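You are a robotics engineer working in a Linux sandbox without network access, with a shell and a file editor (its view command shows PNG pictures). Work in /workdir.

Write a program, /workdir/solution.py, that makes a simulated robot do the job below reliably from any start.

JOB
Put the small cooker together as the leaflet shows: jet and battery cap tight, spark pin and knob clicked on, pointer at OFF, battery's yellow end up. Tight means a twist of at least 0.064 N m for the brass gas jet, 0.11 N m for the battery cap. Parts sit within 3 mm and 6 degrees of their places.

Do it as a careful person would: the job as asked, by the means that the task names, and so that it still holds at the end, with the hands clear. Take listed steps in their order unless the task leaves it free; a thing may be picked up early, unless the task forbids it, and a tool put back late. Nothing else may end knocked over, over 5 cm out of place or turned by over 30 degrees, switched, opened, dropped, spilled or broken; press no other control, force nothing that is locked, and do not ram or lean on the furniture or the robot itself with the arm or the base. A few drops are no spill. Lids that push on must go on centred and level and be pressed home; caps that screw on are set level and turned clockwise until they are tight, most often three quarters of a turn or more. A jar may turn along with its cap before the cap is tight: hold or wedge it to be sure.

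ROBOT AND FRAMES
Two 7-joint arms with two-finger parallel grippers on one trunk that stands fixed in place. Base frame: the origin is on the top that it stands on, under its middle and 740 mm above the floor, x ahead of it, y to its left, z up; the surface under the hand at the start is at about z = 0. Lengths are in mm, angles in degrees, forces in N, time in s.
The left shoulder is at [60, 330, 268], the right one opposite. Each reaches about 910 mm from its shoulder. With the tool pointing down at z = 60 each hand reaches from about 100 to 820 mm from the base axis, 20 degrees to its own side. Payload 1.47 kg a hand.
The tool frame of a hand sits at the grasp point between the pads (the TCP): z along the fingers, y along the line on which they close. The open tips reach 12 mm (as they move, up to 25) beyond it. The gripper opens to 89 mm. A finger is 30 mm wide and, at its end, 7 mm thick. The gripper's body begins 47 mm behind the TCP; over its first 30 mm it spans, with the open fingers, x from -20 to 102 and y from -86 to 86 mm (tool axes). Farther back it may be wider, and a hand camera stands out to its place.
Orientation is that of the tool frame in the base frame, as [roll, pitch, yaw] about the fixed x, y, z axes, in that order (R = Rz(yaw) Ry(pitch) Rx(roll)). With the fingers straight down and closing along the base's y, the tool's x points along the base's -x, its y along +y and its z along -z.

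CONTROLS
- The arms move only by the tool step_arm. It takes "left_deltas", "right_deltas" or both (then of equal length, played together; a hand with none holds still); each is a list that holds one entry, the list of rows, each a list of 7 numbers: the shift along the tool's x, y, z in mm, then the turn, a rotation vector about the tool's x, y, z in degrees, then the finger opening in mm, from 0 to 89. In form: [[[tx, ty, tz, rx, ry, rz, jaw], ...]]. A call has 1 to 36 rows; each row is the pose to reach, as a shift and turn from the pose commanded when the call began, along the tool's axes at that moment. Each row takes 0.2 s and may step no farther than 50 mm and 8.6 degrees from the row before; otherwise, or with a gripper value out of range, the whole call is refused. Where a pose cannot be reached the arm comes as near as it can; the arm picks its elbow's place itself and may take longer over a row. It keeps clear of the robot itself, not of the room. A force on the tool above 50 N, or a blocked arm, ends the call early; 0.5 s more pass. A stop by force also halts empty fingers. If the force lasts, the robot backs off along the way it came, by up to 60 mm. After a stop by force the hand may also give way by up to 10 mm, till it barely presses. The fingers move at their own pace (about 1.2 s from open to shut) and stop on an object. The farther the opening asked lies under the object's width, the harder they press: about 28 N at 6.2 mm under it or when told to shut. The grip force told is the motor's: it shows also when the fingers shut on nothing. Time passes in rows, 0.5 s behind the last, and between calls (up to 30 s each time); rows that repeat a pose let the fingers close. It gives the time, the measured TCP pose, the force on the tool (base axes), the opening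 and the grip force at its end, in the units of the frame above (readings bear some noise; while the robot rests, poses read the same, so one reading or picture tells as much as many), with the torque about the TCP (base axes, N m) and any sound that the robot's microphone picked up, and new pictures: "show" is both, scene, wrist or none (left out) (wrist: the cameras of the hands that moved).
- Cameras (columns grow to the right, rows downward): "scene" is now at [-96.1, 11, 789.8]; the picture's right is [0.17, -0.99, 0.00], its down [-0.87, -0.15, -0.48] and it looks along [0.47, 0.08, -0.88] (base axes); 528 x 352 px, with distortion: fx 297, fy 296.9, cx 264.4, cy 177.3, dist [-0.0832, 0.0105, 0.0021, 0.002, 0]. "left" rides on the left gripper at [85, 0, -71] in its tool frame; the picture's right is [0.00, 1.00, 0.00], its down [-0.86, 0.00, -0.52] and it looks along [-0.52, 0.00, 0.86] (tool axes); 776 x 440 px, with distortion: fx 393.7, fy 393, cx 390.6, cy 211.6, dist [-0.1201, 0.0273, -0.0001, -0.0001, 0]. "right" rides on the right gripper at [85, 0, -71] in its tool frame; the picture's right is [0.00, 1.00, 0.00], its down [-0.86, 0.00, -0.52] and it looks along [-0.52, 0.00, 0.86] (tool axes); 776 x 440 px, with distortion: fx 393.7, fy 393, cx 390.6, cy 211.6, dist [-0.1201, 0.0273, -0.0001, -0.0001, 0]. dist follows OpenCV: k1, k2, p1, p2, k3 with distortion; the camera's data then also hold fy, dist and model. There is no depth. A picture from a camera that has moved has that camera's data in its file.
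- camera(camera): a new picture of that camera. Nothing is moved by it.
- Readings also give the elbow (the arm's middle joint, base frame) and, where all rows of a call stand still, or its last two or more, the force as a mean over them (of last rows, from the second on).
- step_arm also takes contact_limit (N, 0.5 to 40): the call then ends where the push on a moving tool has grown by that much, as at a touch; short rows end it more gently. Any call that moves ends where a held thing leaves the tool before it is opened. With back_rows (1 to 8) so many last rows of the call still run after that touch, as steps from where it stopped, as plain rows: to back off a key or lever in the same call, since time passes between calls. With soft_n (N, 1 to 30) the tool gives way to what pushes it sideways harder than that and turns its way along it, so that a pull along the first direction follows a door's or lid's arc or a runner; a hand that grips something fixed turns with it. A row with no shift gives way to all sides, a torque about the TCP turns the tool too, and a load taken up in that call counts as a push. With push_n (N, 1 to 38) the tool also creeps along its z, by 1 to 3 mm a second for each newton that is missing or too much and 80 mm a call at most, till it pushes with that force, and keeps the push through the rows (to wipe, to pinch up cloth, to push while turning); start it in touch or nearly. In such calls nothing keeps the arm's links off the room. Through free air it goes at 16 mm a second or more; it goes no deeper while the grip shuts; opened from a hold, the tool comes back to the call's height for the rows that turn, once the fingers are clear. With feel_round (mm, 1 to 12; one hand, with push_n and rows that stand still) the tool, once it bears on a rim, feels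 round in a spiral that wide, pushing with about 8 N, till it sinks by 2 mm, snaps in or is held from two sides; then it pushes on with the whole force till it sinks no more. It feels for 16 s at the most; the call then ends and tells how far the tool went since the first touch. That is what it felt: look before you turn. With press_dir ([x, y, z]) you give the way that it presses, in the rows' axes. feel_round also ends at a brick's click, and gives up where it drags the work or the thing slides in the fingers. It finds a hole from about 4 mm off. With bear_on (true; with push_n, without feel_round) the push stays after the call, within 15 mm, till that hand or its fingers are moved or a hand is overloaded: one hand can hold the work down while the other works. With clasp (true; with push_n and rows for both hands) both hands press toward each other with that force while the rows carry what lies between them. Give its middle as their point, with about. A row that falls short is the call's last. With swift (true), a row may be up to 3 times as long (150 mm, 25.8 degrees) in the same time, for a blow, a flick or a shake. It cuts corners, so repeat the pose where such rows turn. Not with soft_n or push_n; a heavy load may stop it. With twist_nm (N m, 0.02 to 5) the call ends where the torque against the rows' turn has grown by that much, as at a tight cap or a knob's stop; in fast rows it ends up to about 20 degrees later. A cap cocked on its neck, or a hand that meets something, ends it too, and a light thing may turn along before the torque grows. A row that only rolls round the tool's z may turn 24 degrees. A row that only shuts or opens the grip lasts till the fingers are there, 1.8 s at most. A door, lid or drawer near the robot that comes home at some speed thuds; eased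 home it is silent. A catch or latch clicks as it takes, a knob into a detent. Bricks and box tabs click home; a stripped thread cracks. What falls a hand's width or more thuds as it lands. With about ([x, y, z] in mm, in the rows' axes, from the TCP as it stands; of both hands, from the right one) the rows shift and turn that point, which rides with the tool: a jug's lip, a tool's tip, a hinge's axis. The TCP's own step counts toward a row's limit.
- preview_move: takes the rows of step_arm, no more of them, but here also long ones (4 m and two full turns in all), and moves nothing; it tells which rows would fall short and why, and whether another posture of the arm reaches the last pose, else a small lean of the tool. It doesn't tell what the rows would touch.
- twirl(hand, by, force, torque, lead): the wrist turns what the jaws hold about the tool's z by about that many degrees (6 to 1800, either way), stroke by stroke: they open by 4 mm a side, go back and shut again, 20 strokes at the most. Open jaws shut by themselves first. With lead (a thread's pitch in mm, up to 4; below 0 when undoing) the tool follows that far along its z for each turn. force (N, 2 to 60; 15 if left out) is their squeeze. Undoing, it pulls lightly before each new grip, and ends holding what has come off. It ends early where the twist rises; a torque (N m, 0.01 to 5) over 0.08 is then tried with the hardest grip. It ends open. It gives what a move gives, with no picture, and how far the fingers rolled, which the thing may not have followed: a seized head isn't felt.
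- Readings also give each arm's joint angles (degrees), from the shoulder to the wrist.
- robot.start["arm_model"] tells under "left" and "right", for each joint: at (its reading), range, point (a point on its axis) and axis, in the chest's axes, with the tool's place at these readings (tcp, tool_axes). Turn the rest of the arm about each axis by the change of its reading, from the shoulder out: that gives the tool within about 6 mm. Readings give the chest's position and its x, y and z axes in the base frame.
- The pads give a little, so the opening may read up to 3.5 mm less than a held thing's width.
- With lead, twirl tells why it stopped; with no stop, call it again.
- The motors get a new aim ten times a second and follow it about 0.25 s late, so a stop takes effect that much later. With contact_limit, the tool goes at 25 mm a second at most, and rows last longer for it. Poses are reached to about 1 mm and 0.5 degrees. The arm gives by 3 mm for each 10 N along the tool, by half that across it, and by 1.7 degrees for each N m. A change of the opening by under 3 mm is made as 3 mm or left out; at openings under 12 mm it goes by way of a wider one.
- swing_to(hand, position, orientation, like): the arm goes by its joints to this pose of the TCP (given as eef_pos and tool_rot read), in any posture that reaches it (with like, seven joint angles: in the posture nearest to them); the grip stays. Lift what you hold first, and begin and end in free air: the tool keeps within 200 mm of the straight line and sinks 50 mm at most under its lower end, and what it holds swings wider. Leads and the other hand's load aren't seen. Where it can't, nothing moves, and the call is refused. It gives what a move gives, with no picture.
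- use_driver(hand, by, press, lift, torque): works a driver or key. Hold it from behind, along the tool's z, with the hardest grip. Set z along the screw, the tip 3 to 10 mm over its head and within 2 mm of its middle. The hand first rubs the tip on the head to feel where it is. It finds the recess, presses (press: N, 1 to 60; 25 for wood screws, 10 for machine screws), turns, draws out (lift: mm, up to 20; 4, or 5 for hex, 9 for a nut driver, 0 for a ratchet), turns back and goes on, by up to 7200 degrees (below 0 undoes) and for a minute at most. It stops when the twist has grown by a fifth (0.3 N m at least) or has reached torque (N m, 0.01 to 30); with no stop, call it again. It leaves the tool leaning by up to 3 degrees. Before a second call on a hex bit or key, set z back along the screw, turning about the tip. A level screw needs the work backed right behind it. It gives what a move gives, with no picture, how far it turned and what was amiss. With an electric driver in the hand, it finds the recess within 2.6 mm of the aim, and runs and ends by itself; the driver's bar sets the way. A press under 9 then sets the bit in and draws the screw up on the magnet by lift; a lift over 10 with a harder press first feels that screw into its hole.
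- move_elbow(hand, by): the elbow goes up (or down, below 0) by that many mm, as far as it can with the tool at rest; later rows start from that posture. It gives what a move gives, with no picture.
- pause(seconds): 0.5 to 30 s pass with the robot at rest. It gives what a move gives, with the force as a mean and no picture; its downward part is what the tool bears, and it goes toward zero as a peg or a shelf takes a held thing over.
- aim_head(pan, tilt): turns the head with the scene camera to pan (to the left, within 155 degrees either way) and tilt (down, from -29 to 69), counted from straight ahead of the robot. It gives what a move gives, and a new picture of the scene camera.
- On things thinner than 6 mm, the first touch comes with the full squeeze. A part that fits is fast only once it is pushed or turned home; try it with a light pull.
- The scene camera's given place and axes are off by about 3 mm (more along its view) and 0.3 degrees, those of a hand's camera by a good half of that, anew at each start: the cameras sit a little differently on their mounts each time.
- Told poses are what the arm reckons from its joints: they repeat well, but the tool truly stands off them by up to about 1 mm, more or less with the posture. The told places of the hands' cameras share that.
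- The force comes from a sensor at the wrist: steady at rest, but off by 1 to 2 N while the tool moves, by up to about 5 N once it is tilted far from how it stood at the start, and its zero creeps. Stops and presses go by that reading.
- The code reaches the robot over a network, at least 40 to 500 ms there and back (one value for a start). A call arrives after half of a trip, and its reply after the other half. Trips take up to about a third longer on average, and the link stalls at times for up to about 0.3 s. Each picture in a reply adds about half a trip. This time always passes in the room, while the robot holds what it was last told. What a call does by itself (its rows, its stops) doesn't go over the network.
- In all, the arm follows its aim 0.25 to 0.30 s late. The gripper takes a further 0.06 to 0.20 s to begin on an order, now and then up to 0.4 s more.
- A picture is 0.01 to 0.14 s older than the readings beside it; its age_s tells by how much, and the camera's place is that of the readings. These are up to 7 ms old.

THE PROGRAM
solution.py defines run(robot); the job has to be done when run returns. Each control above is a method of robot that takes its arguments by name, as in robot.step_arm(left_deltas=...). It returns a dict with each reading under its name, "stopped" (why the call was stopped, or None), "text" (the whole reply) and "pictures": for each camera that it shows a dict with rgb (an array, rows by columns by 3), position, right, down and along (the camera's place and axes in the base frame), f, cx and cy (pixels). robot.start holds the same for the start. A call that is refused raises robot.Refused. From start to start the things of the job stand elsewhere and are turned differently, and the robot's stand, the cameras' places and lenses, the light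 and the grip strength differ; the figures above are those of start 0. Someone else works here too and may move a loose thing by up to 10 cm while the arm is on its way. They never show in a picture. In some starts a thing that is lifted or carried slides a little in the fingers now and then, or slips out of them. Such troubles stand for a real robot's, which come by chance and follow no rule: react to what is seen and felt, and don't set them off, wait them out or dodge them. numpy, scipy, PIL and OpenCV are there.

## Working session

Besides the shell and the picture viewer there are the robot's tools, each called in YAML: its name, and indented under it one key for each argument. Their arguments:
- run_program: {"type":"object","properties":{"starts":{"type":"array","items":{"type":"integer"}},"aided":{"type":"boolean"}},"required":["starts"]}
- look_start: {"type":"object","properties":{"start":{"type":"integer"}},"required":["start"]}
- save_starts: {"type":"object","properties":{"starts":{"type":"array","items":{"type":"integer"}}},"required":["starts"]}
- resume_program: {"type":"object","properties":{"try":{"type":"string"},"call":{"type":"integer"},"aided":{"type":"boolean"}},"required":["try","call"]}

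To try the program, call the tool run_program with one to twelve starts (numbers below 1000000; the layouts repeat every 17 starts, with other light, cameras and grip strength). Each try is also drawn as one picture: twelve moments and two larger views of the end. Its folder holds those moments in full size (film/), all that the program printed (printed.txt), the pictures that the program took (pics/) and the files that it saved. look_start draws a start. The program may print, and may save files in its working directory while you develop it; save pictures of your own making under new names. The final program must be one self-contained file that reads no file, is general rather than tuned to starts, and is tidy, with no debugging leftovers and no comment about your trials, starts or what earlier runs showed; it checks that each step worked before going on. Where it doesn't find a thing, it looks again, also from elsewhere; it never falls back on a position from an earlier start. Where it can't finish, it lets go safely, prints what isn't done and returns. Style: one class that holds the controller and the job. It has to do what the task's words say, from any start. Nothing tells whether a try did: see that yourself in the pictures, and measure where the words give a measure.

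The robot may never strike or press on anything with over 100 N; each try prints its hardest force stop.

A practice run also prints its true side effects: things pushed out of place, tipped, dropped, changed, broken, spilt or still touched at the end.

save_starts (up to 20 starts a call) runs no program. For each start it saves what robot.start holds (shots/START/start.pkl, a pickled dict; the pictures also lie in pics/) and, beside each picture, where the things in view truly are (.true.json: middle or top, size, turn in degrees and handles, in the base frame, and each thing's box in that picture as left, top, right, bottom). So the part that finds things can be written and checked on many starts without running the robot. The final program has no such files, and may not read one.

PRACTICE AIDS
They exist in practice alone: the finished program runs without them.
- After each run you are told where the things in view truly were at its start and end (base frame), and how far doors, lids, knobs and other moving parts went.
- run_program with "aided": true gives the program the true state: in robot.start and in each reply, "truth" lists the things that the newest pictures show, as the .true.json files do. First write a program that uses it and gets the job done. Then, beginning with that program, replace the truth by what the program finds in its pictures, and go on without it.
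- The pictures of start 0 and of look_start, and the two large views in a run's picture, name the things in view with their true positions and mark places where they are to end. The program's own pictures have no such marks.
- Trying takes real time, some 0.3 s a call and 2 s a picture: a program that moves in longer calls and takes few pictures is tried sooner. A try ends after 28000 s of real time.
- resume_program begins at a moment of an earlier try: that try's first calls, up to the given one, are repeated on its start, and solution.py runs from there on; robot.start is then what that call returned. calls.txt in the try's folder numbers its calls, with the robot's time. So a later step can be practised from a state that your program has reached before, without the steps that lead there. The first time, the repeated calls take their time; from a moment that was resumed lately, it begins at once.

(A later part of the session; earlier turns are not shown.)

```bash
cd /workdir/dev; for s in 133 139; do ./lg 046 $s "spark pin" 200 | sed -n '/DROP/,$p' | grep -v "^ refused" | head -16 | cut -c1-150; echo; done; ./lg 046 129 "spark pin" 200 all | sed -n '/DROP/,$p' | grep -v "see body\|look$\| seat " | head -34 | cut -c1-130
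```

```text
 DROP spark pin over rim 18
 see spark pin 0.63 True [326.7 104.7 51.5] yaw-173.0 err [-0.3 -0.3 0.5] tt 0 [167]
 plan spark pin m 0.8 to [327.2 104.4 50. ] None 0.1s
 plan spark pin m 0.8 to [320. -220. 4.] None 0.1s
 look_at [326.7 104.7 51.5] {'spark pin': [0.35]}
 see spark pin 0.28 False [327.2 104.6 51.4] err [0.2 -0.4 0.4] tt 0 [171, 174]
 look_at [307.4 14.8 69.6] {'spark pin': [np.float64(0.2)]}
 look_at [383.7 -63.7 1.4] {'spark pin': [np.float64(0.3), np.float64(0.3), np.float64(0.29)]}
 TRAVEL False right [119. 1. -80. 125. 1. 55. -6.] [-9. -35. 1. 136. 0. 79. -53.]
 look_at [408.3 -44.6 4.1] {'spark pin': [np.float64(0.29), np.float64(0.22), np.float64(0.22)]}
 look_at [473.3 66.2 69.9] {'spark pin': [np.float64(0.22), np.float64(0.22), np.float64(0.24), np.float64(0.22), np.float64(0.21), np.float64(0.21)]}
 look_at [327.7 103.9 51.3] {'spark pin': [np.float64(0.22), np.float64(0.22), np.float64(0.22), np.float64(0.21), np.float64(0.21)]}
 see spark pin 0.21 False [327.5 104.7 51.6] err [0.5 -0.3 0.6] tt 0 [229, 232]
 see spark pin 0.10 False [344.3 108.2 50.2] yaw81.7 err [17.3 3.2 -0.8] tt 0 [229, 232]
 look_at [395.2 70.8 69.7] {'spark pin': [np.float64(0.22), np.float64(0.22), np.float64(0.21), np.float64(0.21), np.float64(0.24), np.float64(0.38), 
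 TRAVEL True left [3. 1. 36. 124. -1. 55. -6.] [31. 1. 7. 124. -0. 55. -6.]

 DROP spark pin over rim 64
 see spark pin 0.63 True [327.5 -67.8 51.5] yaw-3.6 err [1.5 0.2 0.5] tt 0 [147]
 plan spark pin m 0.8 to [326.7 -68. 50. ] None 0.0s
 plan spark pin m 0.8 to [260. 200. 4.] None 0.0s
 look_at [327.5 -67.8 51.5] {'spark pin': [0.35]}
 see spark pin 0.49 True [327.1 -68. 51.3] err [1.1 0. 0.3] tt 0 [150, 153]
 plan spark pin m 0.3 to [326.7 -68. 50. ] None 0.0s
 plan spark pin m 0.3 to [260. 200. 4.] None 0.0s
 look_at [327.1 -68. 51.3] {'spark pin': [0.35]}
 see spark pin 0.44 True [327.1 -67.7 51.7] err [1.1 0.3 0.7] tt 0 [156, 159]
 plan spark pin m 0.3 to [326.7 -68. 50. ] None 0.0s
 plan spark pin m 0.3 to [260. 200. 4.] None 0.0s
 look_at [327.1 -67.7 51.7] {'spark pin': [0.35]}
 see spark pin 0.48 True [327.1 -67.8 51.6] err [1.1 0.2 0.6] tt 0 [162, 165]
 plan spark pin m 0.3 to [326.7 -68. 50. ] None 0.0s
 plan spark pin m 0.3 to [260. 200. 4.] None 0.0s

 DROP spark pin over rim 9
 #153 t353 r [244.7 -124.1 107.4] yaw112 F [-0.7 0.4 0. ] Tz0.01 w18.8 
 #154 t355 r [244.6 -123.8 152.7] yaw112 F [-0.7 0.2 0. ] Tz0.01 w18.8 
 #155 t356 r [244.9 -123.7 152.6] yaw112 F [-0.7 0.3 0. ] Tz0.01 w0.0 
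 #156 t358 r [244.8 -124.2 176.3] yaw112 F [-0.7 0.1 -0.1] Tz0.00 w0.0 ELBOW -429
 #157 t359 r [244.8 -124.3 176. ] yaw112 F [-0.8 0.2 -0.2] Tz0.01 w16.8 ELBOW -428
 #158 t361 r [244.8 -124.3 175.9] yaw112 F [-0.8 0.2 -0.1] Tz0.01 w88.8 ELBOW -428
 see spark pin 0.71 True [240.7 -113. 51.5] yaw111.9 err [0.7 -0. 0.5] tt 0 [159]
 plan spark pin m 0.8 to [240.8 -113.3 50.2] right [-11.5 0. 35.9] lean 0 cost 485 0.0s
 #160 t363 r swing [244.8 -124.3 175.9] yaw112 F [-0.9 0.1 -0.2] Tz0.01 w88.8 [48 -36 0 158 0 59 116] ELBOW -428
 #161 t364 r [244.9 -123.2 175.9] yaw112 F [-0.6 0.1 -0.1] Tz0.01 w49.6 ELBOW -428
 see spark pin 0.71 True [240.6 -112.8 51.5] yaw111.9 err [0.6 0.2 0.5] tt 0 [162]
 #163 t366 r [244.4 -123.5 131. ] yaw112 F [-0.7 0. 0.2] Tz0.01 w17.6 
 see spark pin 0.74 True [240.6 -112.9 51.5] yaw111.9 err [0.6 0.1 0.5] tt 0 [162, 164]
 #165 t370 r [244.6 -123.5 87.4] yaw112 F [-0.6 0.4 0. ] Tz0.01 w17.6 {cl6} 
 see spark pin 0.66 True [240.6 -112.9 51.5] yaw111.9 err [0.6 0.1 0.5] tt 0 [162, 164, 166]
 #167 t372 r [244.6 -123.5 87.6] yaw112 F [-0.6 0.4 0.1] Tz0.01 w12.0 
 grip spark pin True
 #168 t375 r [244.7 -123. 83. ] yaw112 F [-6.9 -4.5 18.6] Tz0.10 w12.0 {'push_n': 20} HEARD snap 
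 #169 t377 r [244.4 -123.1 83. ] yaw112 F [-1.7 2.7 2.4] Tz0.02 w12.0 
 #170 t378 r [244.4 -123.1 83. ] yaw112 F [-0.9 4. 0.1] Tz0.00 w12.0 
 #171 t380 r [244.3 -123.1 83.1] yaw112 F [1. 6.3 -0.2] Tz-0.03 w12.0 
 #172 t381 r [244.4 -123.1 83.1] yaw112 F [-0.6 4.2 0.2] Tz-0.02 w12.0 
 #173 t385 r [244.4 -122.6 75.7] yaw112 F [-9.7 -6.7 27.5] Tz0.13 w12.0 {'push_n': 28} 
 #174 t386 r [244.3 -122.5 75.7] yaw112 F [-7.6 0.7 11.5] Tz0.10 w12.0 
 #175 t388 r [244.3 -122.5 75.7] yaw112 F [-4.2 5.1 0.3] Tz0.08 w12.0 
 #176 t390 r [244.2 -122.9 75.7] yaw112 F [-2.4 6.6 0.1] Tz0.03 w12.0 
 #177 t391 r [244.2 -122.9 75.7] yaw112 F [-4. 5.3 0.1] Tz0.03 w12.0 
 #178 t394 r [244.5 -123.7 175.9] yaw112 F [-1. 0.4 0. ] Tz0.01 w12.0 HEARD pop 
 #179 t395 r swing [244.5 -123.7 175.7] yaw112 F [-0.9 0.5 -0.2] Tz0.01 w12.0 [48 -36 0 158 0 59 116] ELBOW -428
 #180 t396 r [244.5 -123.7 175.7] yaw112 F [-1. 0.5 -0.1] Tz0.01 w12.0 ELBOW -428
 held spark pin [-11.4 -0. 35.9] was [-11.4 0. 35.9] lean [-0. 0. 0.] err [0.3 1.8 -10.3] tt 0
 SLID spark pin [1.6 0.9 -10.3] 0
 #182 t400 r [244.6 -125.5 121.4] yaw112 F [-0.9 0.2 0.2] Tz0.01 w12.0 {cl8} 
```

```bash
cd /workdir/dev; ls; cat mk; wc -l p_*.py; cat p_job.py
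```

```text
bak34
bak35
bak38
bak40
bak41
base.py
debug.py
e.py
e1.py
ed.py
exp.py
final_042.py
geo.py
kin.py
lab.py
last
lg
m33.pkl
mk
mounts.pkl
old
old_lab.py
old_see.py
p_head.py
p_job.py
p_kin.py
p_motion.py
p_parts.py
p_see.py
p_shape.py
pv
sheet.py
t1.py
t10.py
t11.py
t12.py
t13.py
t14.py
t15.py
t16.py
t17.py
t18.py
t19.py
t2.py
t20.py
t21.py
t22.py
t23.py
t24.py
t25.py
t26.py
t27.py
t28.py
t29.py
t3.py
t30.py
t31.py
t32.py
t33.py
t34.py
t35.py
t36.py
t37.py
t38.py
t39.py
t4.py
t40.py
t41.py
t42.py
t5.py
t6.py
t7.py
t8.py
t9.py
#!/bin/bash
# mk [final | RESUME_PKL [STOP_AT]]
cd /workdir; cat dev/p_head.py dev/p_kin.py dev/p_shape.py dev/p_parts.py dev/p_see.py dev/p_motion.py dev/p_job.py > solution.py
if [ "$1" != final ]; then sed "s/eval(os.environ.get(.X., .TOPPLE_SET.))/${TOP:-dict()}/" dev/debug.py >> solution.py; echo "RESUME='$1'; STOP_AT='$2'" >> solution.py; fi
python3 -m py_compile solution.py; python3 -m pyflakes solution.py 2>/dev/null | head
   37 p_head.py
  557 p_job.py
  109 p_kin.py
  240 p_motion.py
  178 p_parts.py
  326 p_see.py
   85 p_shape.py
 1532 total
    # ------------------------------------------------------------ finding things

    def look(self, hand):
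        picture = self.robot.camera(camera=hand)['pictures'][hand]
        return make_view(picture, hand, self.pose(hand), self.mounts[hand], self.state[hand + '_width'])

    def look_from(self, hand, tools):
        """The view from the handiest of some poses, in a list that is empty if the hand gets to none."""
        self.make_room(hand, [tool[1, 3] for tool in tools])
        if not self.visit(hand, tools):
            return []
        self.move(hand, jaw=OPEN, rest=1)
        return [self.look(hand)]

    def look_down(self, viewpoints):
        """Views straight down from the points that a camera gets to."""
        views = []
        for x, y, z in viewpoints:
            hand, y = HANDS[int(y < 0)], max(y, self.wall + 100)
            tools = [pose_of([x, y, z], turn(2, yaw) @ DOWNWARD) @ inv(self.mounts[hand])
                     for yaw in (0, 25, -25, 90, -90, 180)]
            views += self.look_from(hand, tools[:3]) or self.look_from(hand, tools[3:])
        return views

    def look_at(self, spot):
        """Close views of a spot from two sides, a quarter turn apart."""
        hand, views = HANDS[int(spot[1] < 0)], []
        for yaws in ((45, 225), (135, 315)):
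            tools = [pose_of(at_height(spot - back * heading(yaw), 180), upright(yaw))
                     for back in (35, 100) for yaw in yaws]
            views += self.look_from(hand, tools[:2]) or self.look_from(hand, tools[2:])
        return views

    def around(self, *names):
        """The placed shapes of all things but these."""
        return [(self.shapes[name], T) for name, T in self.places.items() if name not in names] + self.fixtures

    def spots(self, name, about):
        """The spots at which a thing may stand, on the table, in a tray or on the deck: all, or those about a point."""
        low, high = (-30, self.wall), (self.front - 25, self.left_end)
        if about is not None:
            low, high = np.maximum(low, about[:2] - 130), np.minimum(high, about[:2] + 130)
        spots = grid(low, high, self.shapes[name].core.step)
        for foot, radius in [(np.array([-20, 0, 0]), 55)] + [(arm.shoulder, 92) for arm in self.arms.values()]:
            spots = spots[norm((spots - foot)[:, :2]) > radius]
        return self.on_floor(name, spots)

    def on_floor(self, name, spots):
        """Spots at the heights of what a thing stands on there, be that its seat once a hand has been at it."""
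        spots = spots * [1, 1, 0]
        for under, middle, half, height in FLOORS if name in STEPS else ():
            if under in self.places:
                spots[np.all(np.abs(carry(inv(self.places[under]), spots)[:, :2] - middle) < half, axis=1), 2] = height
        if name in self.handled and 'body' in self.places:
            spots[norm((spots - self.seat(name)[:3, 3])[:, :2]) < 8, 2] = STEPS[name].resting
        return spots

    def grounded(self, name):
        """A thing's place, set onto the floor if it stands level and about that high; and how sure its height is."""
        T = self.places[name]
        gap = self.on_floor(name, T[None, :3, 3])[0, 2] - T[2, 3]
        return (raised(T, gap), 0.2) if tilt_of(T) < 1 and abs(gap) < 3 or name == 'body' else (T, 0.7)

    def believable(self, name, rate, T, views):
        """Whether a rating is good enough, and no thing that looks alike suits the place better."""
        lead = rate - LEAST_RATING[name]
        rivals = [rival for kin in LOOKALIKES if name in kin for rival in kin
                  if rival != name and rival not in self.done]
        return lead > 0 and not any(
            other - LEAST_RATING[rival] > lead for rival in rivals
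            for other, _ in search(SHAPES[rival], views, T[:3, 3] + NEARBY, 1.5, self.around(name, rival), 1))

    def note(self, name, T):
        self.places[name], self.hints[name] = T, [(0.35, T[:3, 3])]

    def recognise(self, names, views, about=None):
        """Searches views for things, of which those that a hand has been at may have fallen over.

        A doubtful find of a part is only kept as a hint, unless the views were taken to settle that very one."""
        views = [SimpleNamespace(**vars(view)) for view in views]
        for s, T in self.around():
            wipe(views, s, T)
        for name in [name for name in names if name not in self.places and views]:
            forms = [SHAPES[name], *FALLEN[name]] if name in FALLEN.keys() & self.handled else [self.shapes[name]]
            spots = self.spots(name, about)
            found = [(rate - 0.06 * (s is not forms[0]), s, T) for s in forms if len(spots)
                     for rate, T in search(s, views, spots, s.core.step, self.around())]
            for rate, s, T in sorted(found, key=lambda f: -f[0]):
                aimed = about is not None and len(views) > 1 and norm((T[:3, 3] - about)[:2]) < 30
                if (aimed or rate > SURE_RATING or name not in STEPS) and self.believable(name, rate, T, views):
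                    self.shapes[name] = s
                    self.note(name, T)
                    wipe(views, s, T)
                    break
                if rate > 0.2:
                    self.hints[name].append((rate, T[:3, 3]))

    def seek(self, name):
        """Looks for a thing: closely where there are hints of it, again all over the table, then from closer by."""
        closer = [point for point in CLOSE_LOOKS if self.wall - 60 < point[1] < self.left_end]
        for viewpoints in [[], SURVEY] + [closer[k:k + 4] for k in range(0, len(closer), 4)]:
            self.recognise([each for each in SHAPES if each not in self.done], self.look_down(viewpoints))
            for _ in range(3):
                if name not in self.places and self.hints[name]:
                    _, spot = max(self.hints[name], key=lambda hint: hint[0])
                    self.recognise([name], self.look_at(spot), spot)
                    self.hints[name] = [hint for hint in self.hints[name]
                                        if name in self.places or norm((hint[1] - spot)[:2]) > 30]
            if name in self.places:
                return
        raise RuntimeError('the %s is not to be found' % name)

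    def follow(self, name, views):
        """Fits a thing anew to close views; tells whether it is still about where it was, else searches them for it."""
        s, others, (was, rise) = self.shapes[name], self.around(name), self.grounded(name)
        T = refine(s, was, views, others, 2.5, rise)
        found = [(rating(s, T, views, others) + 0.05, T)]
        if name != 'body':
            found += search(s, views, was[:3, 3] + NEARBY, 1.5, others, 1)
        rate, T = max(found, key=lambda f: f[0])
        if self.believable(name, rate, T, views):
            self.note(name, T)
            return True
        del self.places[name]
        self.recognise([name], views[-1:], was[:3, 3])
        return False

    def calibrate(self, hand):
        """Finds how a camera sits on its hand, from views of the well all around."""
        for _ in range(3):
            self.seek('body')
            s, body, views = SHAPES['body'], self.grounded('body')[0], []
            self.make_room(hand, body[1, 3])
            for height, rolls in ((150, (-135, -45, 45, 135)), (260, (120, 0, -120))):
                above = [pose_of(at_height(body[:3, 3], height), upright(yaw)) for yaw in range(0, 360, 45)]
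                _, q = min((self.stance(hand, [tool]) for tool in above), key=lambda way: way[0])
                for roll in rolls if q is not None else ():
                    if self.clearance(hand, np.r_[q[:6], roll]) > 0 and self.travel(hand, np.r_[q[:6], roll]):
                        self.move(hand, jaw=OPEN, rest=1)
                        views.append(self.look(hand))
            if len(views) > 3:
                body, shift = fit(s, body, views, [5, 5, 0.2, 0.2, 0.2, 2],
                                  reaches=(12, 8, 6, 4, 2.5, 1.5, 1.5), mount=(2.5, 0.25))
                for view in views:
                    view.camera = view.camera @ shift
                if rating(s, body, views) > 0.5:
                    self.mounts[hand] = self.mounts[hand] @ shift
                    self.note('body', pose_of(at_height(body[:3, 3], 0), turn(2, bearing(body[:, 0]))))
                    return
            del self.places['body']
        raise RuntimeError('the %s camera gives no steady view of the body' % hand)

    def survey(self):
        """Calibrates the cameras and finds the things, the ends of the table and the room ahead."""
        views = self.look_down(SURVEY)
        self.recognise(['body'], views)
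        for hand in reversed(HANDS):
            self.calibrate(hand)
        for view in views:
            view.camera = view.tool @ self.mounts[view.hand]
        self.recognise(TRAYS, views)
        x, y, _ = np.vstack([carry(T, s.points) for s, T in self.around()]).T
        if all(tray in self.places for tray in TRAYS):
            self.front = x.max() + 20
            self.wall = table_end(views, np.arange(min(y.min() - 30, -420), -1000, -2))
            self.left_end = table_end(views, np.arange(max(y.max() + 30, 450), 1000, 2))
        self.recognise(list(SHAPES), views)
        for name in STEPS:
            self.seek(name)
        self.fixtures = [(s, self.grounded(name)[0]) for name, s in HOLDERS.items()]

    # ------------------------------------------------------------ planning a step

    def seat(self, name):
        return self.places['body'] @ STEPS[name].seat

    def lies(self, name):
        return self.shapes[name] is not SHAPES[name]

    def width(self, name, hold):
        """How wide a part is between fingers that hold it so: across it or, if it lies, from end to end."""
        return SHAPES[name].height if self.lies(name) and abs(hold[1, 0]) > 0.7 else STEPS[name].width

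    def crowding(self, name, tool, hold, margin):
        """Cost of how near the hand comes to other things at a pose."""
        width, cost = self.width(name, hold), 0
        for s, T in self.around(name):
            if norm((carry(T, s.middle) - tool[:3, 3] + 140 * tool[:3, 2])[:2]) < s.radius + 150:
                gap = hand_gap(tool, width, width + STEPS[name].play, carry(T, s.points))
                cost += 8 * max(0, 6 - gap) ** 2 + UNFIT * (gap < margin)
        return cost

    def ways(self, hand, name, places, hold, margin=-0.5, coming=None):
        """(cost, posture above) pairs with which a hand comes down on places of a part that it holds so."""
        found = []
        for tool in places @ inv(hold):
            cost = self.crowding(name, tool, hold, margin)
            if cost < UNFIT:
                strain, q = self.stance(hand, [above(tool, hold), tool], coming)
                if strain < UNFIT:
                    found.append((cost + strain, q))
        return found

    def plan(self, name, holds, goals, margin):
        """The hand, hold and ways down that suit best for taking a part and putting it to one of some goals."""
        best = UNFIT, None
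        for extra, hold in holds:
            for hand in HANDS if extra < best[0] else ():
                takes = self.ways(hand, name, turns(self.places[name], self.shapes[name].period), hold, margin)
                puts = self.ways(hand, name, goals, hold) if takes else []
                if puts:
                    costs, ends = (np.array(column) for column in zip(*puts))
                    takes = [(cost + extra + np.min(costs + change(q, ends)) + change(self.joints(hand), q) / 3, q)
                             for cost, q in takes]
                    best = min(best, (min(cost for cost, _ in takes), (hand, hold, takes)), key=lambda b: b[0])
        return best[1]

    def next_move(self, name, margin):
        """A plan that takes a part to its seat, or else a plan and places for standing it up or moving it aside."""
        s, step = self.shapes[name], STEPS[name]
        if self.lies(name):
            edge = self.places['body'] @ DECK_EDGE @ inv(s.part)
            plan, aside, holds = self.plan(name, s.holds, edge, margin), edge, s.holds + s.other_holds
        else:
            seats = turns(self.seat(name), step.period)
            plan, aside, holds = self.plan(name, step.holds, seats, margin), None, step.holds
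        if plan is None:
            aside = turns(self.free_place(name), 0)
            plan = self.plan(name, holds, aside, margin)
        return plan, aside

    def free_place(self, name):
        """A place with room around it and handy for both hands: on a tray or, for a part that cannot roll, the deck."""
        spots = self.on_floor(name, grid((240, -300), (420, 300), 20))
        spots = spots[(spots[:, 2] > 0) & (spots[:, 2] < DECK + 1 - 2 * self.lies(name))]
        points = np.vstack([carry(T, s.points) for s, T in self.around(name)])
        room = np.array([norm((points[points[:, 2] > spot[2] - 8] - spot)[:, :2]).min() for spot in spots])
        return pose_of(spots[np.argmax(np.minimum(room - SHAPES[name].radius, 35) - 0.05 * np.abs(spots[:, 1]))])

    def nearest_tool(self, hand, places, hold):
        """The hand's pose for that one of a part's places which it is above."""
        return min(places @ inv(hold),
                   key=lambda tool: np.abs((above(tool, hold) - self.aim[hand]) * [60, 60, 60, 1]).sum())

    # ------------------------------------------------------------ taking a part

    def holds(self, hand):
        return abs(self.state[hand + '_width'] - self.held_width) < 3

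    def withdraw(self, hand, jaw=None):
        """Opens the fingers and rises to a height at which the hand can travel."""
        if jaw is not None:
            self.move(hand, jaw=jaw, rest=1)
        tool = self.aim[hand] = self.pose(hand)
< truncated lines 343-350 >
... = self.held_width + STEPS[name].play
        self.move(hand, jaw=max(opening, 50), rest=1)
        for stage in range(3):
            views.append(self.look(hand))
            if not self.follow(name, views):
                return None
            tool = self.nearest_tool(hand, turns(self.places[name], s.period), hold)
            if self.crowding(name, tool, hold, margin - 0.7) >= UNFIT:
                return None
            if stage == 0:
                clear = max(62, self.places[name][2, 3] + s.height + 12) - (tool[2, 3] - tip_reach(self.held_width))
                arrived = self.settle(hand, tool @ pose_of([0, 0, -clear]), jaw=opening)
            elif stage == 1:
                across = tool @ pose_of([0, 0, -clear])
                arrived = norm((across - self.aim[hand])[:3, 3]) < 2 or self.move(hand, across)
                arrived = arrived and self.settle(hand, tool, step=5, contact_limit=6)
            else:
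                arrived = norm((tool - self.pose(hand))[:2, 3]) < 1.2
                arrived = arrived or self.settle(hand, tool, step=2, contact_limit=6)
            if not arrived:
                return None
        x, _, z = (inv(self.pose(hand)) @ tool)[:3, 3]
        self.move(hand, jaw=0, rest=2)
        return pose_of([x, 0, z]) @ hold if self.holds(hand) else None

    def shove(self, name):
        """Draws a flat part out of a corner with the shut finger tips, or rolls a fallen one out."""
        s, T, lies = self.shapes[name], self.places[name], self.lies(name)
        if not lies and s.height > s.radius / 2:
            return
        hand = HANDS[int(T[1, 3] < 0)]
        points = np.vstack([carry(P, each.points) for each, P in self.around(name)])
        yaws = bearing(T[:, 0]) + np.array([90, -90]) if lies else range(0, 360, 15)
        yaw = max(yaws, key=lambda yaw: norm((points - T[:3, 3] - 25 * heading(yaw))[:, :2]).min())
        top = T[:3, 3] + 0.55 * (not lies) * s.radius * heading(yaw) + [0, 0, s.height + tip_reach(0)]
        tools = [pose_of(top, upright(yaw + roll)) for roll in (90, -90, 45, -45, 135, -135)]
        self.make_room(hand, T[1, 3])
        if self.go(hand, [self.stance(hand, [raised(tool, 130), tool], self.joints(hand)) for tool in tools]):
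            tool = pose_of(top, self.aim[hand][:3, :3])
            self.settle(hand, raised(tool, 50), jaw=0)
            self.move(hand, raised(tool, -3), step=3, contact_limit=3)
            if abs(self.pose(hand)[2, 3] - top[2]) < 4:
                self.move(hand, pose_of(25 * heading(yaw)) @ self.aim[hand], step=3, push_n=3)
                self.note(name, pose_of(25 * heading(yaw)) @ T)
            self.withdraw(hand)

    # ------------------------------------------------------------ putting a part in

    def in_hand(self, name, held, view):
        """A held part's pose in the tool frame as a view shows it; from then on it hides what lies behind it."""
        T = in_fingers(SHAPES[name], held, view)
        view.covers.append((SHAPES[name], T))
        return inv(view.tool) @ T

    def seen_seat(self, name, views):
        """A part's seat, from close views of what takes it."""
        step, body = STEPS[name], self.places['body']
        others = [(DECK_SHAPE, body)] + [(SHAPES[part], body @ T) for part, T in self.done.items() if part != step.base]
        s, T = (SOCKETS[step.base], body) if step.base in SOCKETS else (SHAPES[step.base], body @ self.done[step.base])
        T = refine(s, T, views, others, 2, rise=0.3)
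        return pose_of(at_height(T[:3, 3], 0), body[:3, :3]) @ step.seat

    def line_up(self, hand, name, held):
        """Carries a part over its seat; gives its pose in the tool frame and the tool's pose with the part at home."""
        step, views = STEPS[name], []
        self.make_room(hand, self.seat(name)[1, 3])
        seats = turns(self.seat(name), step.period)
        if not self.go(hand, self.ways(hand, name, seats, held, coming=self.joints(hand))):
            return held, None
        self.move(hand, rest=1)
        for over_rim, pace in ((24, 15), (4, 4)):
            if not self.holds(hand):
                return held, None
            views.append(self.look(hand))
            held = self.in_hand(name, held, views[-1])
            if not self.follow('body', views):
                return held, None
            aimed = SLANT_ERROR @ held if step.base in SOCKETS else held
            tool = self.nearest_tool(hand, turns(self.seen_seat(name, views), step.period), aimed)
            if not self.settle(hand, raised(tool, step.rim - step.seated + over_rim), step=pace, contact_limit=8):
                return held, None
        return held, tool

    def enter(self, hand, name, held, tool, zero):
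        """Lowers a part until it has found its way, trying closely around where it meets something."""
        step, touch = STEPS[name], 4.5 if name == 'pot stand' else 2.5
        for shift in FEEL_PATTERN:
            there = pose_of(shift) @ tool
            if norm(shift):
                self.lift(hand, 2.5, step=2.5)
                self.settle(hand, raised(there, self.pose(hand)[2, 3] - there[2, 3]))
            self.lift(hand, there[2, 3] - 3 - self.pose(hand)[2, 3], step=1.5, contact_limit=touch)
            if self.holds(hand) and (self.pose(hand) @ held)[2, 3] > step.entered:
                self.push(hand, 4, zero)
            if not self.holds(hand):
                return False
            if (self.pose(hand) @ held)[2, 3] < step.entered:
                return True
        return False

    def click_on(self, hand, step, zero):
        """Presses a part home, until it withstands a light pull."""
        for force in (step.click, step.click + 8):
            self.push(hand, force, zero, rows=12)
            self.lift(hand, 2.2, step=1, rest=2)
            fast = self.support(hand) < zero - 2.5
            self.lift(hand, -2.2, step=1, rest=1)
            if fast:
                return True
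        return False

    def screw_on(self, hand, step, held):
        """Turns a part clockwise until the wrist feels the twist that makes it tight."""
        part = self.pose(hand) @ held
        middle = at_height(part[:3, 3], part[2, 3] + step.holds[0][1][2, 3])
        centred = pose_of(middle, upright(bearing(-self.aim[hand][:, 0])))
        if norm(held[:2, 3]) > 1.2 or tilt_of(self.aim[hand]) < 177.5:
            self.move(hand, jaw=step.width + step.play, rest=1)
            self.settle(hand, centred, step=3, spin=3)
        for _ in range(6):
            free = self.call('twirl', hand=hand, by=360, lead=step.lead, torque=0.8 * step.twist, force=22)
            self.aim[hand], self.jaw[hand] = self.pose(hand), self.state[hand + '_width']
            if free:
                continue
            self.move(hand, rest=2)
            zero = self.twist(hand)
            self.move(hand, jaw=0, rest=2)
            for _ in range(20):
                self.move(hand, self.aim[hand] @ spun(2), rest=2)
                if self.twist(hand) - zero > step.twist:
                    return True
            self.move(hand, jaw=step.width + step.play, rest=1)
            self.move(hand, self.aim[hand] @ spun(-40))
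        return False

    def bed_down(self, hand, name, held):
        """Brings a loose part that has found its way to the middle of its place and to the bottom."""
        off = (self.seat(name) - self.pose(hand) @ held)[:3, 3]
        if norm(off[:2]) > 1 or off[2] < -1:
            self.lift(hand, 0.8)
            self.move(hand, pose_of(off - [0, 0, 2.5]) @ self.aim[hand], step=1, contact_limit=3)

    def lower(self, hand):
        """Lowers what a hand holds, if anything, straight down until it stands."""
        if self.jaw[hand] == 0 and self.holds(hand):
            self.lift(hand, -self.pose(hand)[2, 3], step=5, contact_limit=4)

    def set_down(self, hand, name, held, places):
        """Carries a part to one of some places and lowers it until it stands."""
        self.lift(hand, max(0, CARRY - (self.pose(hand) @ held)[2, 3]), step=10)
        self.make_room(hand, [place[1, 3] for place in places])
        if self.go(hand, self.ways(hand, name, places, held, coming=self.joints(hand))) and self.holds(hand):
            tool = self.nearest_tool(hand, places, held)
            self.move(hand, raised(tool, 50))
            self.move(hand, raised(tool, -8), step=3, contact_limit=3)
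        else:
            self.lower(hand)

    def take_up(self, hand, name, held):
        """Lifts a gripped part off its place; tells whether the fingers still have it."""
        top = above(self.aim[hand], held)
        self.lift(hand, 16, step=4, contact_limit=10)
        if self.holds(hand):
            self.move(hand, top, step=20)
        return self.holds(hand)

    def leave(self, hand, name, held):
        """Notes the spot under the fingers as the one at which a part is to be looked for."""
        T = self.pose(hand) @ held
        if self.lies(name) and tilt_of(T) > 45:
            self.shapes[name], T = SHAPES[name], pose_of((T @ self.shapes[name].part)[:3, 3])
        self.note(name, pose_of(self.on_floor(name, T[None, :3, 3])[0], turn(2, bearing(T[:, 0]))))

    def put_aside(self, hand, name, held, places):
        """Brings a gripped part to where it is handier, which may stand it up."""
        if self.take_up(hand, name, held):
            self.set_down(hand, name, held, places)
        self.leave(hand, name, held)

    def put_in(self, hand, name, held, taken):
        """Brings a gripped part to its seat and makes it fast; tells whether that felt right."""
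        step, zero = STEPS[name], self.support(hand)
        entered = (step.click or step.lead) and norm((taken - self.seat(name))[:3, 3]) < step.entered - step.seated
        if not entered:
            self.take_up(hand, name, held)
        for _ in range(3):
            if not self.holds(hand) or 'body' not in self.places:
                break
            if not entered:
                held, tool = self.line_up(hand, name, held)
                zero = self.support(hand)
                entered = tool is not None and self.enter(hand, name, held, tool, zero)
            if entered and (not step.click or self.click_on(hand, step, zero)):
                self.note(name, self.pose(hand) @ held)
                if step.lead:
                    return self.screw_on(hand, step, held)
                if not step.click:
                    self.bed_down(hand, name, held)
                return True
            entered = False
            self.lift(hand, max(0, CARRY - (self.pose(hand) @ held)[2, 3]), step=10)
        if self.holds(hand):
            self.set_down(hand, name, held, turns(taken, SHAPES[name].period))
        self.leave(hand, name, held)
        return False

    def at_home(self, name, views):
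        """A part's pose in the body's frame if views show it in its place, give or take their error; else None."""
        s, seat, others = SHAPES[name], self.seat(name), self.around(name)
        fits = [refine(s, seat @ spun(yaw), views, others, 2, 0.7) for yaw in (s.yaws if name == 'jet' else [0])]
        rate, T = max(((rating(s, T, views, others), T) for T in fits), key=lambda f: f[0])
        leaning = refine(s, T, views, others, 3, rise=3, tilt=6)
        askew = tilt_of(leaning) > 4 and rating(s, leaning, views, others) > rate + 0.1
        off = inv(seat) @ T
        turned = name in ('knob', 'pot stand') and abs(bearing(off[:, 0])) > 4.5
        if askew or turned or rate < LEAST_RATING[name] - 0.17 or norm(off[:2, 3]) > 3.7 or abs(off[2, 3]) > 2.3:
            return None
        return STEPS[name].seat @ pose_of(at_height(off[:3, 3], 0), off[:3, :3])

    def count_in(self, name, T):
        """From now on a part belongs to the body."""
        body, piece = self.shapes['body'], placed_piece(SHAPES[name], T)
        del self.places[name]
        self.done[name], self.shapes['body'] = T, shape(piece, placed_piece(body, np.eye(4)), period=360)
        if name != 'drip ring':
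            self.shapes['body'].core = body.core

    def checks_out(self, name, views):
        """Counts a part in if views show it in its place; tells whether they do."""
        T = self.at_home(name, views) if views else None
        if T is not None:
            self.count_in(name, T)
        return T is not None

    def assemble(self, name):
        """One step of the leaflet, tried until the part is seen to be in its place and felt to be fast there."""
        step, margin, fast, self.barred, until = STEPS[name], 0.8, False, [], self.state['t'] + STEP_TIME
        for _ in range(12):
            if self.state['t'] > until:
                break
            self.seek('body')
            self.seek(name)
            seat = self.seat(name)[:3, 3]
            if norm(self.places[name][:3, 3] - seat) < 8 and (fast or not (step.click or step.lead)):
                if self.checks_out(name, self.look_at(seat)):
                    return
            plan, aside = self.next_move(name, margin)
            if plan is None:
                if margin < 0.8:
                    self.shove(name)
                margin, self.barred = 0.3, []
                del self.places[name]
                continue
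            hand, hold, ways = plan
            opening = self.width(name, hold) + step.play
            self.make_room(hand, [self.places[name][1, 3], seat[1]])
            self.handled.add(name)
            held = self.grip(hand, name, hold, margin) if self.go(hand, ways) else None
            if held is None:
                margin += 1.5 * bool(self.state['stopped'])
                self.withdraw(hand, opening)
                continue
            taken, fast = self.places.pop(name), False
            if aside is not None:
                self.put_aside(hand, name, held, aside)
                self.withdraw(hand, opening)
                continue
            fast = self.put_in(hand, name, held, taken)
            self.withdraw(hand, opening)
            self.move(hand, jaw=OPEN, rest=1)
            views = [self.look(hand)]
            if fast and self.checks_out(name, views):
                return
            self.follow(name, views)
        raise RuntimeError('the %s would not go into its place' % name)

    def work(self):
        """The whole job; it ends with both hands empty and clear of the cooker."""
        try:
            self.survey()
            for name in STEPS:
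                self.assemble(name)
        except (RuntimeError, ValueError, self.robot.Refused) as trouble:
            print('Stopped: %s. Not done: %s.' % (trouble, ', '.join(name for name in STEPS if name not in self.done)))
        for hand in HANDS:
            if self.jaw[hand] == 0:
                self.lower(hand)
                self.withdraw(hand, self.held_width + 9)
        for hand in HANDS:
            self.withdraw(hand)
            self.move(hand, jaw=OPEN)
            self.park(hand)


def run(robot):
    Cooker(robot).work()
```

```bash
cd /workdir/dev; sed -n 255,275p p_job.py; cat p_head.py p_parts.py
```

```text
        if tool[2, 3] < 175:
            self.move(hand, drawn_back(tool, 20), step=10)
            self.move(hand, drawn_back(tool, max(40, 190 - tool[2, 3])), rest=1)

    def grip(self, hand, name, hold, margin):
        """Comes down on a part from above it, looking on the way, and grips it; gives its pose in the tool frame."""
        s, views, self.held_width = self.shapes[name], [], self.width(name, hold)
        opening = self.held_width + STEPS[name].play
        self.move(hand, jaw=max(opening, 50), rest=1)
        for stage in range(3):
            views.append(self.look(hand))
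            if not self.follow(name, views):
                return None
            tool = self.nearest_tool(hand, turns(self.places[name], s.period), hold)
            if self.crowding(name, tool, hold, margin - 0.7) >= UNFIT:
                return None
            if stage == 0:
                clear = max(62, self.places[name][2, 3] + s.height + 12) - (tool[2, 3] - tip_reach(self.held_width))
                arrived = self.settle(hand, tool @ pose_of([0, 0, -clear]), jaw=opening)
            elif stage == 1:
                across = tool @ pose_of([0, 0, -clear])
"""Puts the small cooker together in the order of its leaflet.

The hand cameras find each thing by fitting its shape to their pictures. Each part is gripped, lined up over its seat
by sight and lowered by feel, then clicked on or screwed tight if it needs that, and looked at before the next step.
Lengths are in mm, angles in degrees, forces in N and torques in N m.
"""
from itertools import permutations
from types import SimpleNamespace

import cv2
import numpy as np
from numpy.linalg import inv
from scipy.spatial.transform import Rotation

HANDS = ('left', 'right')
OPEN = 89.0
UNFIT = 5000
# Seconds after which no new try at a step is begun.
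STEP_TIME = 700
COLUMN_RADIUS, SHOULDER_RADIUS, ELBOW_RADIUS, OTHER_ARM_RADIUS = 62, 80, 117, 178
# Balls (x, y, z, radius) in the tool frame that hold the gripper and its camera.
HAND_HULL = np.array([[0, 0, -70, 54], [0, 50, -60, 40], [0, -50, -60, 40], [85, 0, -71, 24]], float)
JOINT_ROOM = np.array([45, 20, 30, 12, 12, 15, 20])
JOINT_WEIGHT = np.array([4, 4, 4, 15, 6, 6, 4])

GREY, BRASS, RED, BLACK, BLUE, MIRROR = range(6)
CANVAS = (900, 510)

# Heights of a tray's floor, of the cooker's deck, and of a part's foot while it is carried.
TRAY_FLOOR, DECK, CARRY = 4, 70, 140
# Where a camera looks straight down from: first all over the table, then closer for what is still missing.
SURVEY = [(x, y, 420) for y, row in ((480, (220, 400)), (190, (400, 230)), (-380, (230, 400)), (-90, (400, 230)))
          for x in row]
CLOSE_LOOKS = [(x, y, 290) for y in range(-560, 700, 190) for x in (250, 420)]
DOWNWARD = np.array([[0, 1, 0], [1, 0, 0], [0, 0, -1]], float)


def jaws(width):
    """Both fingers and their links at an opening, in the tool frame."""
    tip = tip_reach(width)
    cuts = ((0, 0, 0), (0, 15, 7.5), (17, 15, 8.5), (17.5, 15, 13),
            (38, 15, 17), (50, 17, 27), (66, 17, 42), (66, 0, 0))
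    return shape(*(loft([[(x, side * (width / 2 + y), tip - back) for x, y in ((-a, 0), (a, 0), (a, b), (-a, b))]
                         for back, a, b in cuts], BLACK, 50) for side in (1, -1)))


def hand_gap(tool, shut, opened, points):
    """How far the hand stays from points while it comes down to a pose and works between two openings."""
    x, y, z = carry(inv(tool), points).T
    tip, half = tip_reach(shut), opened / 2
    boxes = ((-15, 15, shut / 2, half + 8, tip), (-15, 15, shut / 2, half + 17, tip - 17),
             (-15, 15, shut / 2, half + 27, tip - 38), (-17, 17, shut / 2, half + 42, tip - 46),
             (-45, 105, -86, 86, -47))
    return min(np.max([back - x, x - front, inner - np.abs(y), np.abs(y) - outer, z - end], axis=0).min()
               for back, front, inner, outer, end in boxes)


# ---------------------------------------------------------------- the cooker

# The body's frame has its origin under the middle of the well; OFF lies towards its y from the valve.
POST, VALVE, NECK = (0, 37.2), (140, -52), (140, 55)
CASE = rings([(9, 10), (9, 64.5), (6.6, DECK)], at=(45, 0), spread=(135.6, 95.6))
WELL_PIECES = (
    lathe([(47.8, 45), (47.8, 70), (46.4, 76), (44.8, 76), (44.8, 49.9), (10.1, 49.9), (9, 56.2), (0, 56.2), (0, 45)]),
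    lathe([(0, 56.2), (3, 56.2), (3, 63.5), (2, 64.5), (0, 64.5)], BRASS, corners=16),
    lathe([(0, 50), (1.8, 50), (1.8, 61), (0, 61)], at=POST, corners=16))
VALVE_PIECES = (
    lathe([(0, 70), (8, 70), (8, 76.5), (6.4, 78), (0, 78)], at=VALVE, corners=24),
    lathe([(0, 78), (2.8, 78), (2.8, 89.2), (2, 90), (0, 90)], BRASS, at=VALVE, corners=16))
NECK_PIECE = lathe([(7.6, 70), (11.1, 70), (11.1, 76), (7.6, 76)], BLACK, at=NECK, corners=32)
CASE_PIECE = loft(np.concatenate([CASE, rings([(47.8, DECK), (47.8, 10)])]), GREY, 6, 0.03)
TRAY = shape(loft(rings([(15, 0), (15, 13.7), (14, 13.7), (14, TRAY_FLOOR)], corners=16, spread=(109.7, 134.7)),
                  MIRROR, 4), period=180)
PRONG = [(72.3, 10), (82.5, 10), (82.5, 49.8), (34.3, 49.8), (34.3, 41.9), (72.3, 33.7)]
SOCKETS = {'well': shape(*WELL_PIECES), 'valve': shape(*VALVE_PIECES), 'neck': shape(NECK_PIECE)}

# All things, standing on their feet, in the order in which they are looked for.
SHAPES = {
    'body': shape(*WELL_PIECES, *VALVE_PIECES, NECK_PIECE, CASE_PIECE, period=360),
    'tray': TRAY,
    'other tray': TRAY,
    'pot stand': shape(
        lathe([(71.9, 0), (79.7, 0), (79.7, 10), (71.9, 10)], BLACK, corners=72),
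        *(plate(PRONG, 4.5, BLACK, yaw, (76, 45)) for yaw in (45, 135, 225, 315)), period=90),
    'drip ring': shape(
        lathe([(48.9, 0), (70.2, 0), (70.2, 11.5), (68.7, 11.5), (68.7, 1), (50.7, 1), (50.7, 11.5), (48.9, 11.5)],
              corners=72)),
    'collar': shape(lathe([(8.6, 0), (26, 0), (26, 8), (8.6, 8.3)], RED)),
    'flame ring': shape(
        lathe([(10.8, 0), (23, 0), (23, 7), (29, 7), (29, 14.9), (25.6, 17.9), (21, 19), (10.8, 19.1)], BRASS)),
    'burner cup': shape(
        lathe([(10.8, 0), (17, 0), (17, 29), (29.1, 29), (29.1, 41), (24.2, 41), (24.2, 34), (10.8, 34)])),
    'knob': shape(
        lathe([(0, 0), (18.9, 0), (18.8, 12), (0, 12)], BLACK),
        plate([(-18.5, 12), (18.5, 12), (18.3, 25), (17.4, 26.5), (-17.4, 26.5), (-18.3, 25)], 11.4, BLACK),
        plate([(2.2, 26.5), (16.6, 26.5), (16.6, 27), (2.2, 27)], 3.1, GREY), period=360),
    'battery cap': shape(lathe([(0, 0), (16.8, 0), (16.8, 18.6), (16, 23.4), (13, 24.6), (0, 25)], BLACK)),
    'crown': shape(
        lathe([(0, 0), (10, 0), (10, 7), (18.8, 7), (19.25, 13.8), (18.8, 15.1), (17.5, 16), (15, 16.5), (0, 17.5)],
              BLACK)),
    'battery': shape(
        lathe([(0, 0), (6.9, 0), (6.9, 33.6), (0, 33.6)], BLUE, corners=24),
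        lathe([(0, 33.6), (6.9, 33.6), (6.9, 48.4), (0, 48.4)], BRASS, corners=24),
        lathe([(0, 48.4), (2.65, 48.4), (2.65, 50), (0, 50)], corners=16)),
    'jet': shape(
        lathe([(0, 0), (7.35, 0), (7.35, 12), (0, 12)], BRASS, corners=6),
        lathe([(0, 12), (6.75, 12), (6.75, 15), (3, 19), (0, 19)], BRASS, corners=24), period=60),
    'spark pin': shape(
        lathe([(0, 0), (5.8, 0), (5.8, 31), (5.3, 32.6), (3, 36), (0, 36)], corners=24),
        lathe([(0, 36), (0.9, 36), (0.9, 43), (0, 43)], corners=16)),
}
DECK_SHAPE = shape(CASE_PIECE)
# What keeps two of the parts upright on their tray.
HOLDERS = {'battery': shape(lathe([(7.3, 0), (11.3, 0), (11.3, 14), (7.3, 14)], BLACK, corners=32)),
           'spark pin': shape(lathe([(0, 0), (1.8, 0), (1.8, 10), (0, 10)], corners=16))}
TRAYS = ('tray', 'other tray')
# What parts may stand on: its name, its middle and half sizes, and its height.
FLOORS = [(tray, (0, 0), (124, 149), TRAY_FLOOR) for tray in TRAYS]
FLOORS += [('body', (45, 0), (144, 104), DECK), ('body', (0, 0), (40, 40), 50)]
LEAST_RATING = dict.fromkeys(SHAPES, 0.42) | {
    'body': 0.3, 'spark pin': 0.38, 'battery': 0.35, 'tray': 0.55, 'other tray': 0.55, 'crown': 0.54,
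    'battery cap': 0.51}
SURE_RATING = 0.6
LOOKALIKES = (('knob', 'battery cap', 'crown'), ('battery', 'jet'))


def step(base, at, seated, entered, rim, width, tips, rolls=(0,), offsets=((0, 0), (7, 0), (-7, 0)), leans=(12, 22),
         play=9, yaw=0, period=0, click=0, lead=0, twist=0):
    """One step of the leaflet.

    The part goes onto base, at a point of the body, turned by yaw and any number of periods. Its foot is at the height
    seated when it is home, under entered once it has found its way, and at rim at most when it has missed. The fingers
    take it where it is width wide, with their tips that far above its foot, and stand open by play around it; the hand
    has one of the rolls against it, and one of the offsets or leans. It may need a force to click on, or have a thread,
    and rests a little higher until it is fast. Its holds are its poses in the tool frame, each with a cost."""
    reach = tip_reach(width)
    tools = [(8 * abs(x), pose_of([x, y, tips + reach], upright(0))) for x, y in offsets]
    tools += [(20 * lean, pose_of([-7, 0, tips - 1], upright(0) @ turn(1, -lean)) @ pose_of([-14, 0, -reach]))
              for lean in leans]
    holds = [(cost, inv(spun(way) @ tool)) for cost, tool in tools for way in rolls]
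    return SimpleNamespace(
        base=base, seat=pose_of([*at, seated], turn(2, yaw)), seated=seated, entered=entered, rim=rim,
        resting=seated + (1.5 if click else 2.5 * lead), width=width, play=play, holds=holds, period=period,
        click=click, lead=lead, twist=twist)


STEPS = {
    'jet': step('well', (0, 0), 57, 62.5, 65, 14.7, 3, [30], [(x, 0) for x in (0, 5, -5, 10, -10)], lead=1, twist=0.1),
    'spark pin': step('well', POST, 50, 56, 62, 11.9, 11, [0], [(-11.5, 0)], (),
                      play=5.5, yaw=90, period=360, click=20),
    'burner cup': step('well', (0, 0), 50, 53, 77, 58, 29),
    'drip ring': step('well', (0, 0), 70, 73, 77, 4.5, 5, [0], [(0, 67.5), (0, -67.5)], ()),
    'flame ring': step('burner cup', (0, 0), 84, 86.4, 92, 57.5, 10),
    'crown': step('flame ring', (0, 0), 96, 99, 104, 37.6, 9),
    'collar': step('valve', VALVE, 70, 73.5, 91, 52, 2, play=8),
    'knob': step('valve', VALVE, 79.7, 85, 91, 12.1, 14.5, [0, 180], leans=(), yaw=90, period=360, click=22),
    'battery': step('neck', NECK, 40, 50, 77, 13.9, 38),
    'battery cap': step('neck', NECK, 70, 77.5, 91, 32.5, 12, lead=2, twist=0.17),
    'pot stand': step('drip ring', (0, 0), 70, 75, 83, 4.6, 40, [45], [(45, 0), (-45, 0)], (), play=12, period=90),
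}
# Seen at a slant over a socket, a held part seems a little farther from the camera than it is.
SLANT_ERROR = pose_of([0.55, 0, 0])
FEEL_PATTERN = [np.zeros(3), *(1.1 * heading(np.arange(0, 360, 60))), *(2.3 * heading(np.arange(30, 390, 40)))]


def fallen(name, tilt, high, low):
    """A part that has fallen over by tilt, as a shape of its own with the part's pose in it and its holds.

    The fingers take it at some heights along its axis: the high ones let it be stood up, the low ones only moved,
    as does a hold by its ends."""
    s, T = SHAPES[name], pose_of([0, 0, 0], turn(1, tilt))
    T[:3, 3] = -at_height(carry(T, s.middle), carry(T, s.points)[:, 2].min())
    lying = shape(placed_piece(s, T), period=360)

    def holds(along, width, yaw, aside=0):
        x, _, z = carry(T, np.array([0, 0, along]))
        return [inv(pose_of([x, aside, max(2, z - 8) + tip_reach(width)], upright(way))) for way in (yaw, yaw + 180)]

    lying.part = T
    lying.holds, lying.other_holds = ([(8 * abs(along - high[0]), hold) for along in heights
                                       for hold in holds(along, STEPS[name].width, 0)] for heights in (high, low))
    if tilt == 90:
        lying.other_holds += [(300 + 8 * abs(y), hold) for y in (0, 11, -11)
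                              for hold in holds(s.height / 2, s.height, 90, y)]
    return lying


FALLEN = {
    'jet': [fallen('jet', 90, [17.5], [6, -5])],
    'spark pin': [fallen('spark pin', 90, [20, 28, 36], [12, 4, -5])],
    'burner cup': [fallen('burner cup', tilt, [35, 43, 27], []) for tilt in (67.5, 84)],
    'battery': [fallen('battery', 90, [28, 19, 38, 48], [10, 0])],
    'battery cap': [fallen('battery cap', 90, [18, 25], [10, 0])],
}
# Where in the body's frame a fallen part is stood up again, with the hand level beside the deck.
DECK_EDGE = [pose_of([x, y, DECK], turn(2, yaw) @ turn(1, 5)) for x, y, yaws in (
    (-78, 83, (0, -45, -90)), (-78, -83, (0, 45, 90)), (85, 83, (-60, -90, -120)), (85, -83, (60, 90, 120)),
    (168, 0, (150, 180, 210))) for yaw in yaws]


def turns(place, period):
    """A place turned by each period, or by small steps for a round thing."""
    return [place @ spun(yaw) for yaw in np.arange(0, 360, period or 15)]


def drawn_back(tool, by):
    """A tool's pose so much higher: back along its fingers, or straight up if they point sideways."""
    return tool @ pose_of([0, 0, by / tool[2, 2]]) if tool[2, 2] < -0.8 else raised(tool, by)


def above(tool, hold):
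    """A tool's pose drawn back so far that the part that it holds so can be carried."""
    return drawn_back(tool, max(70, CARRY - (tool @ hold)[2, 3]) + 60 * (1 + tool[2, 2]))
```

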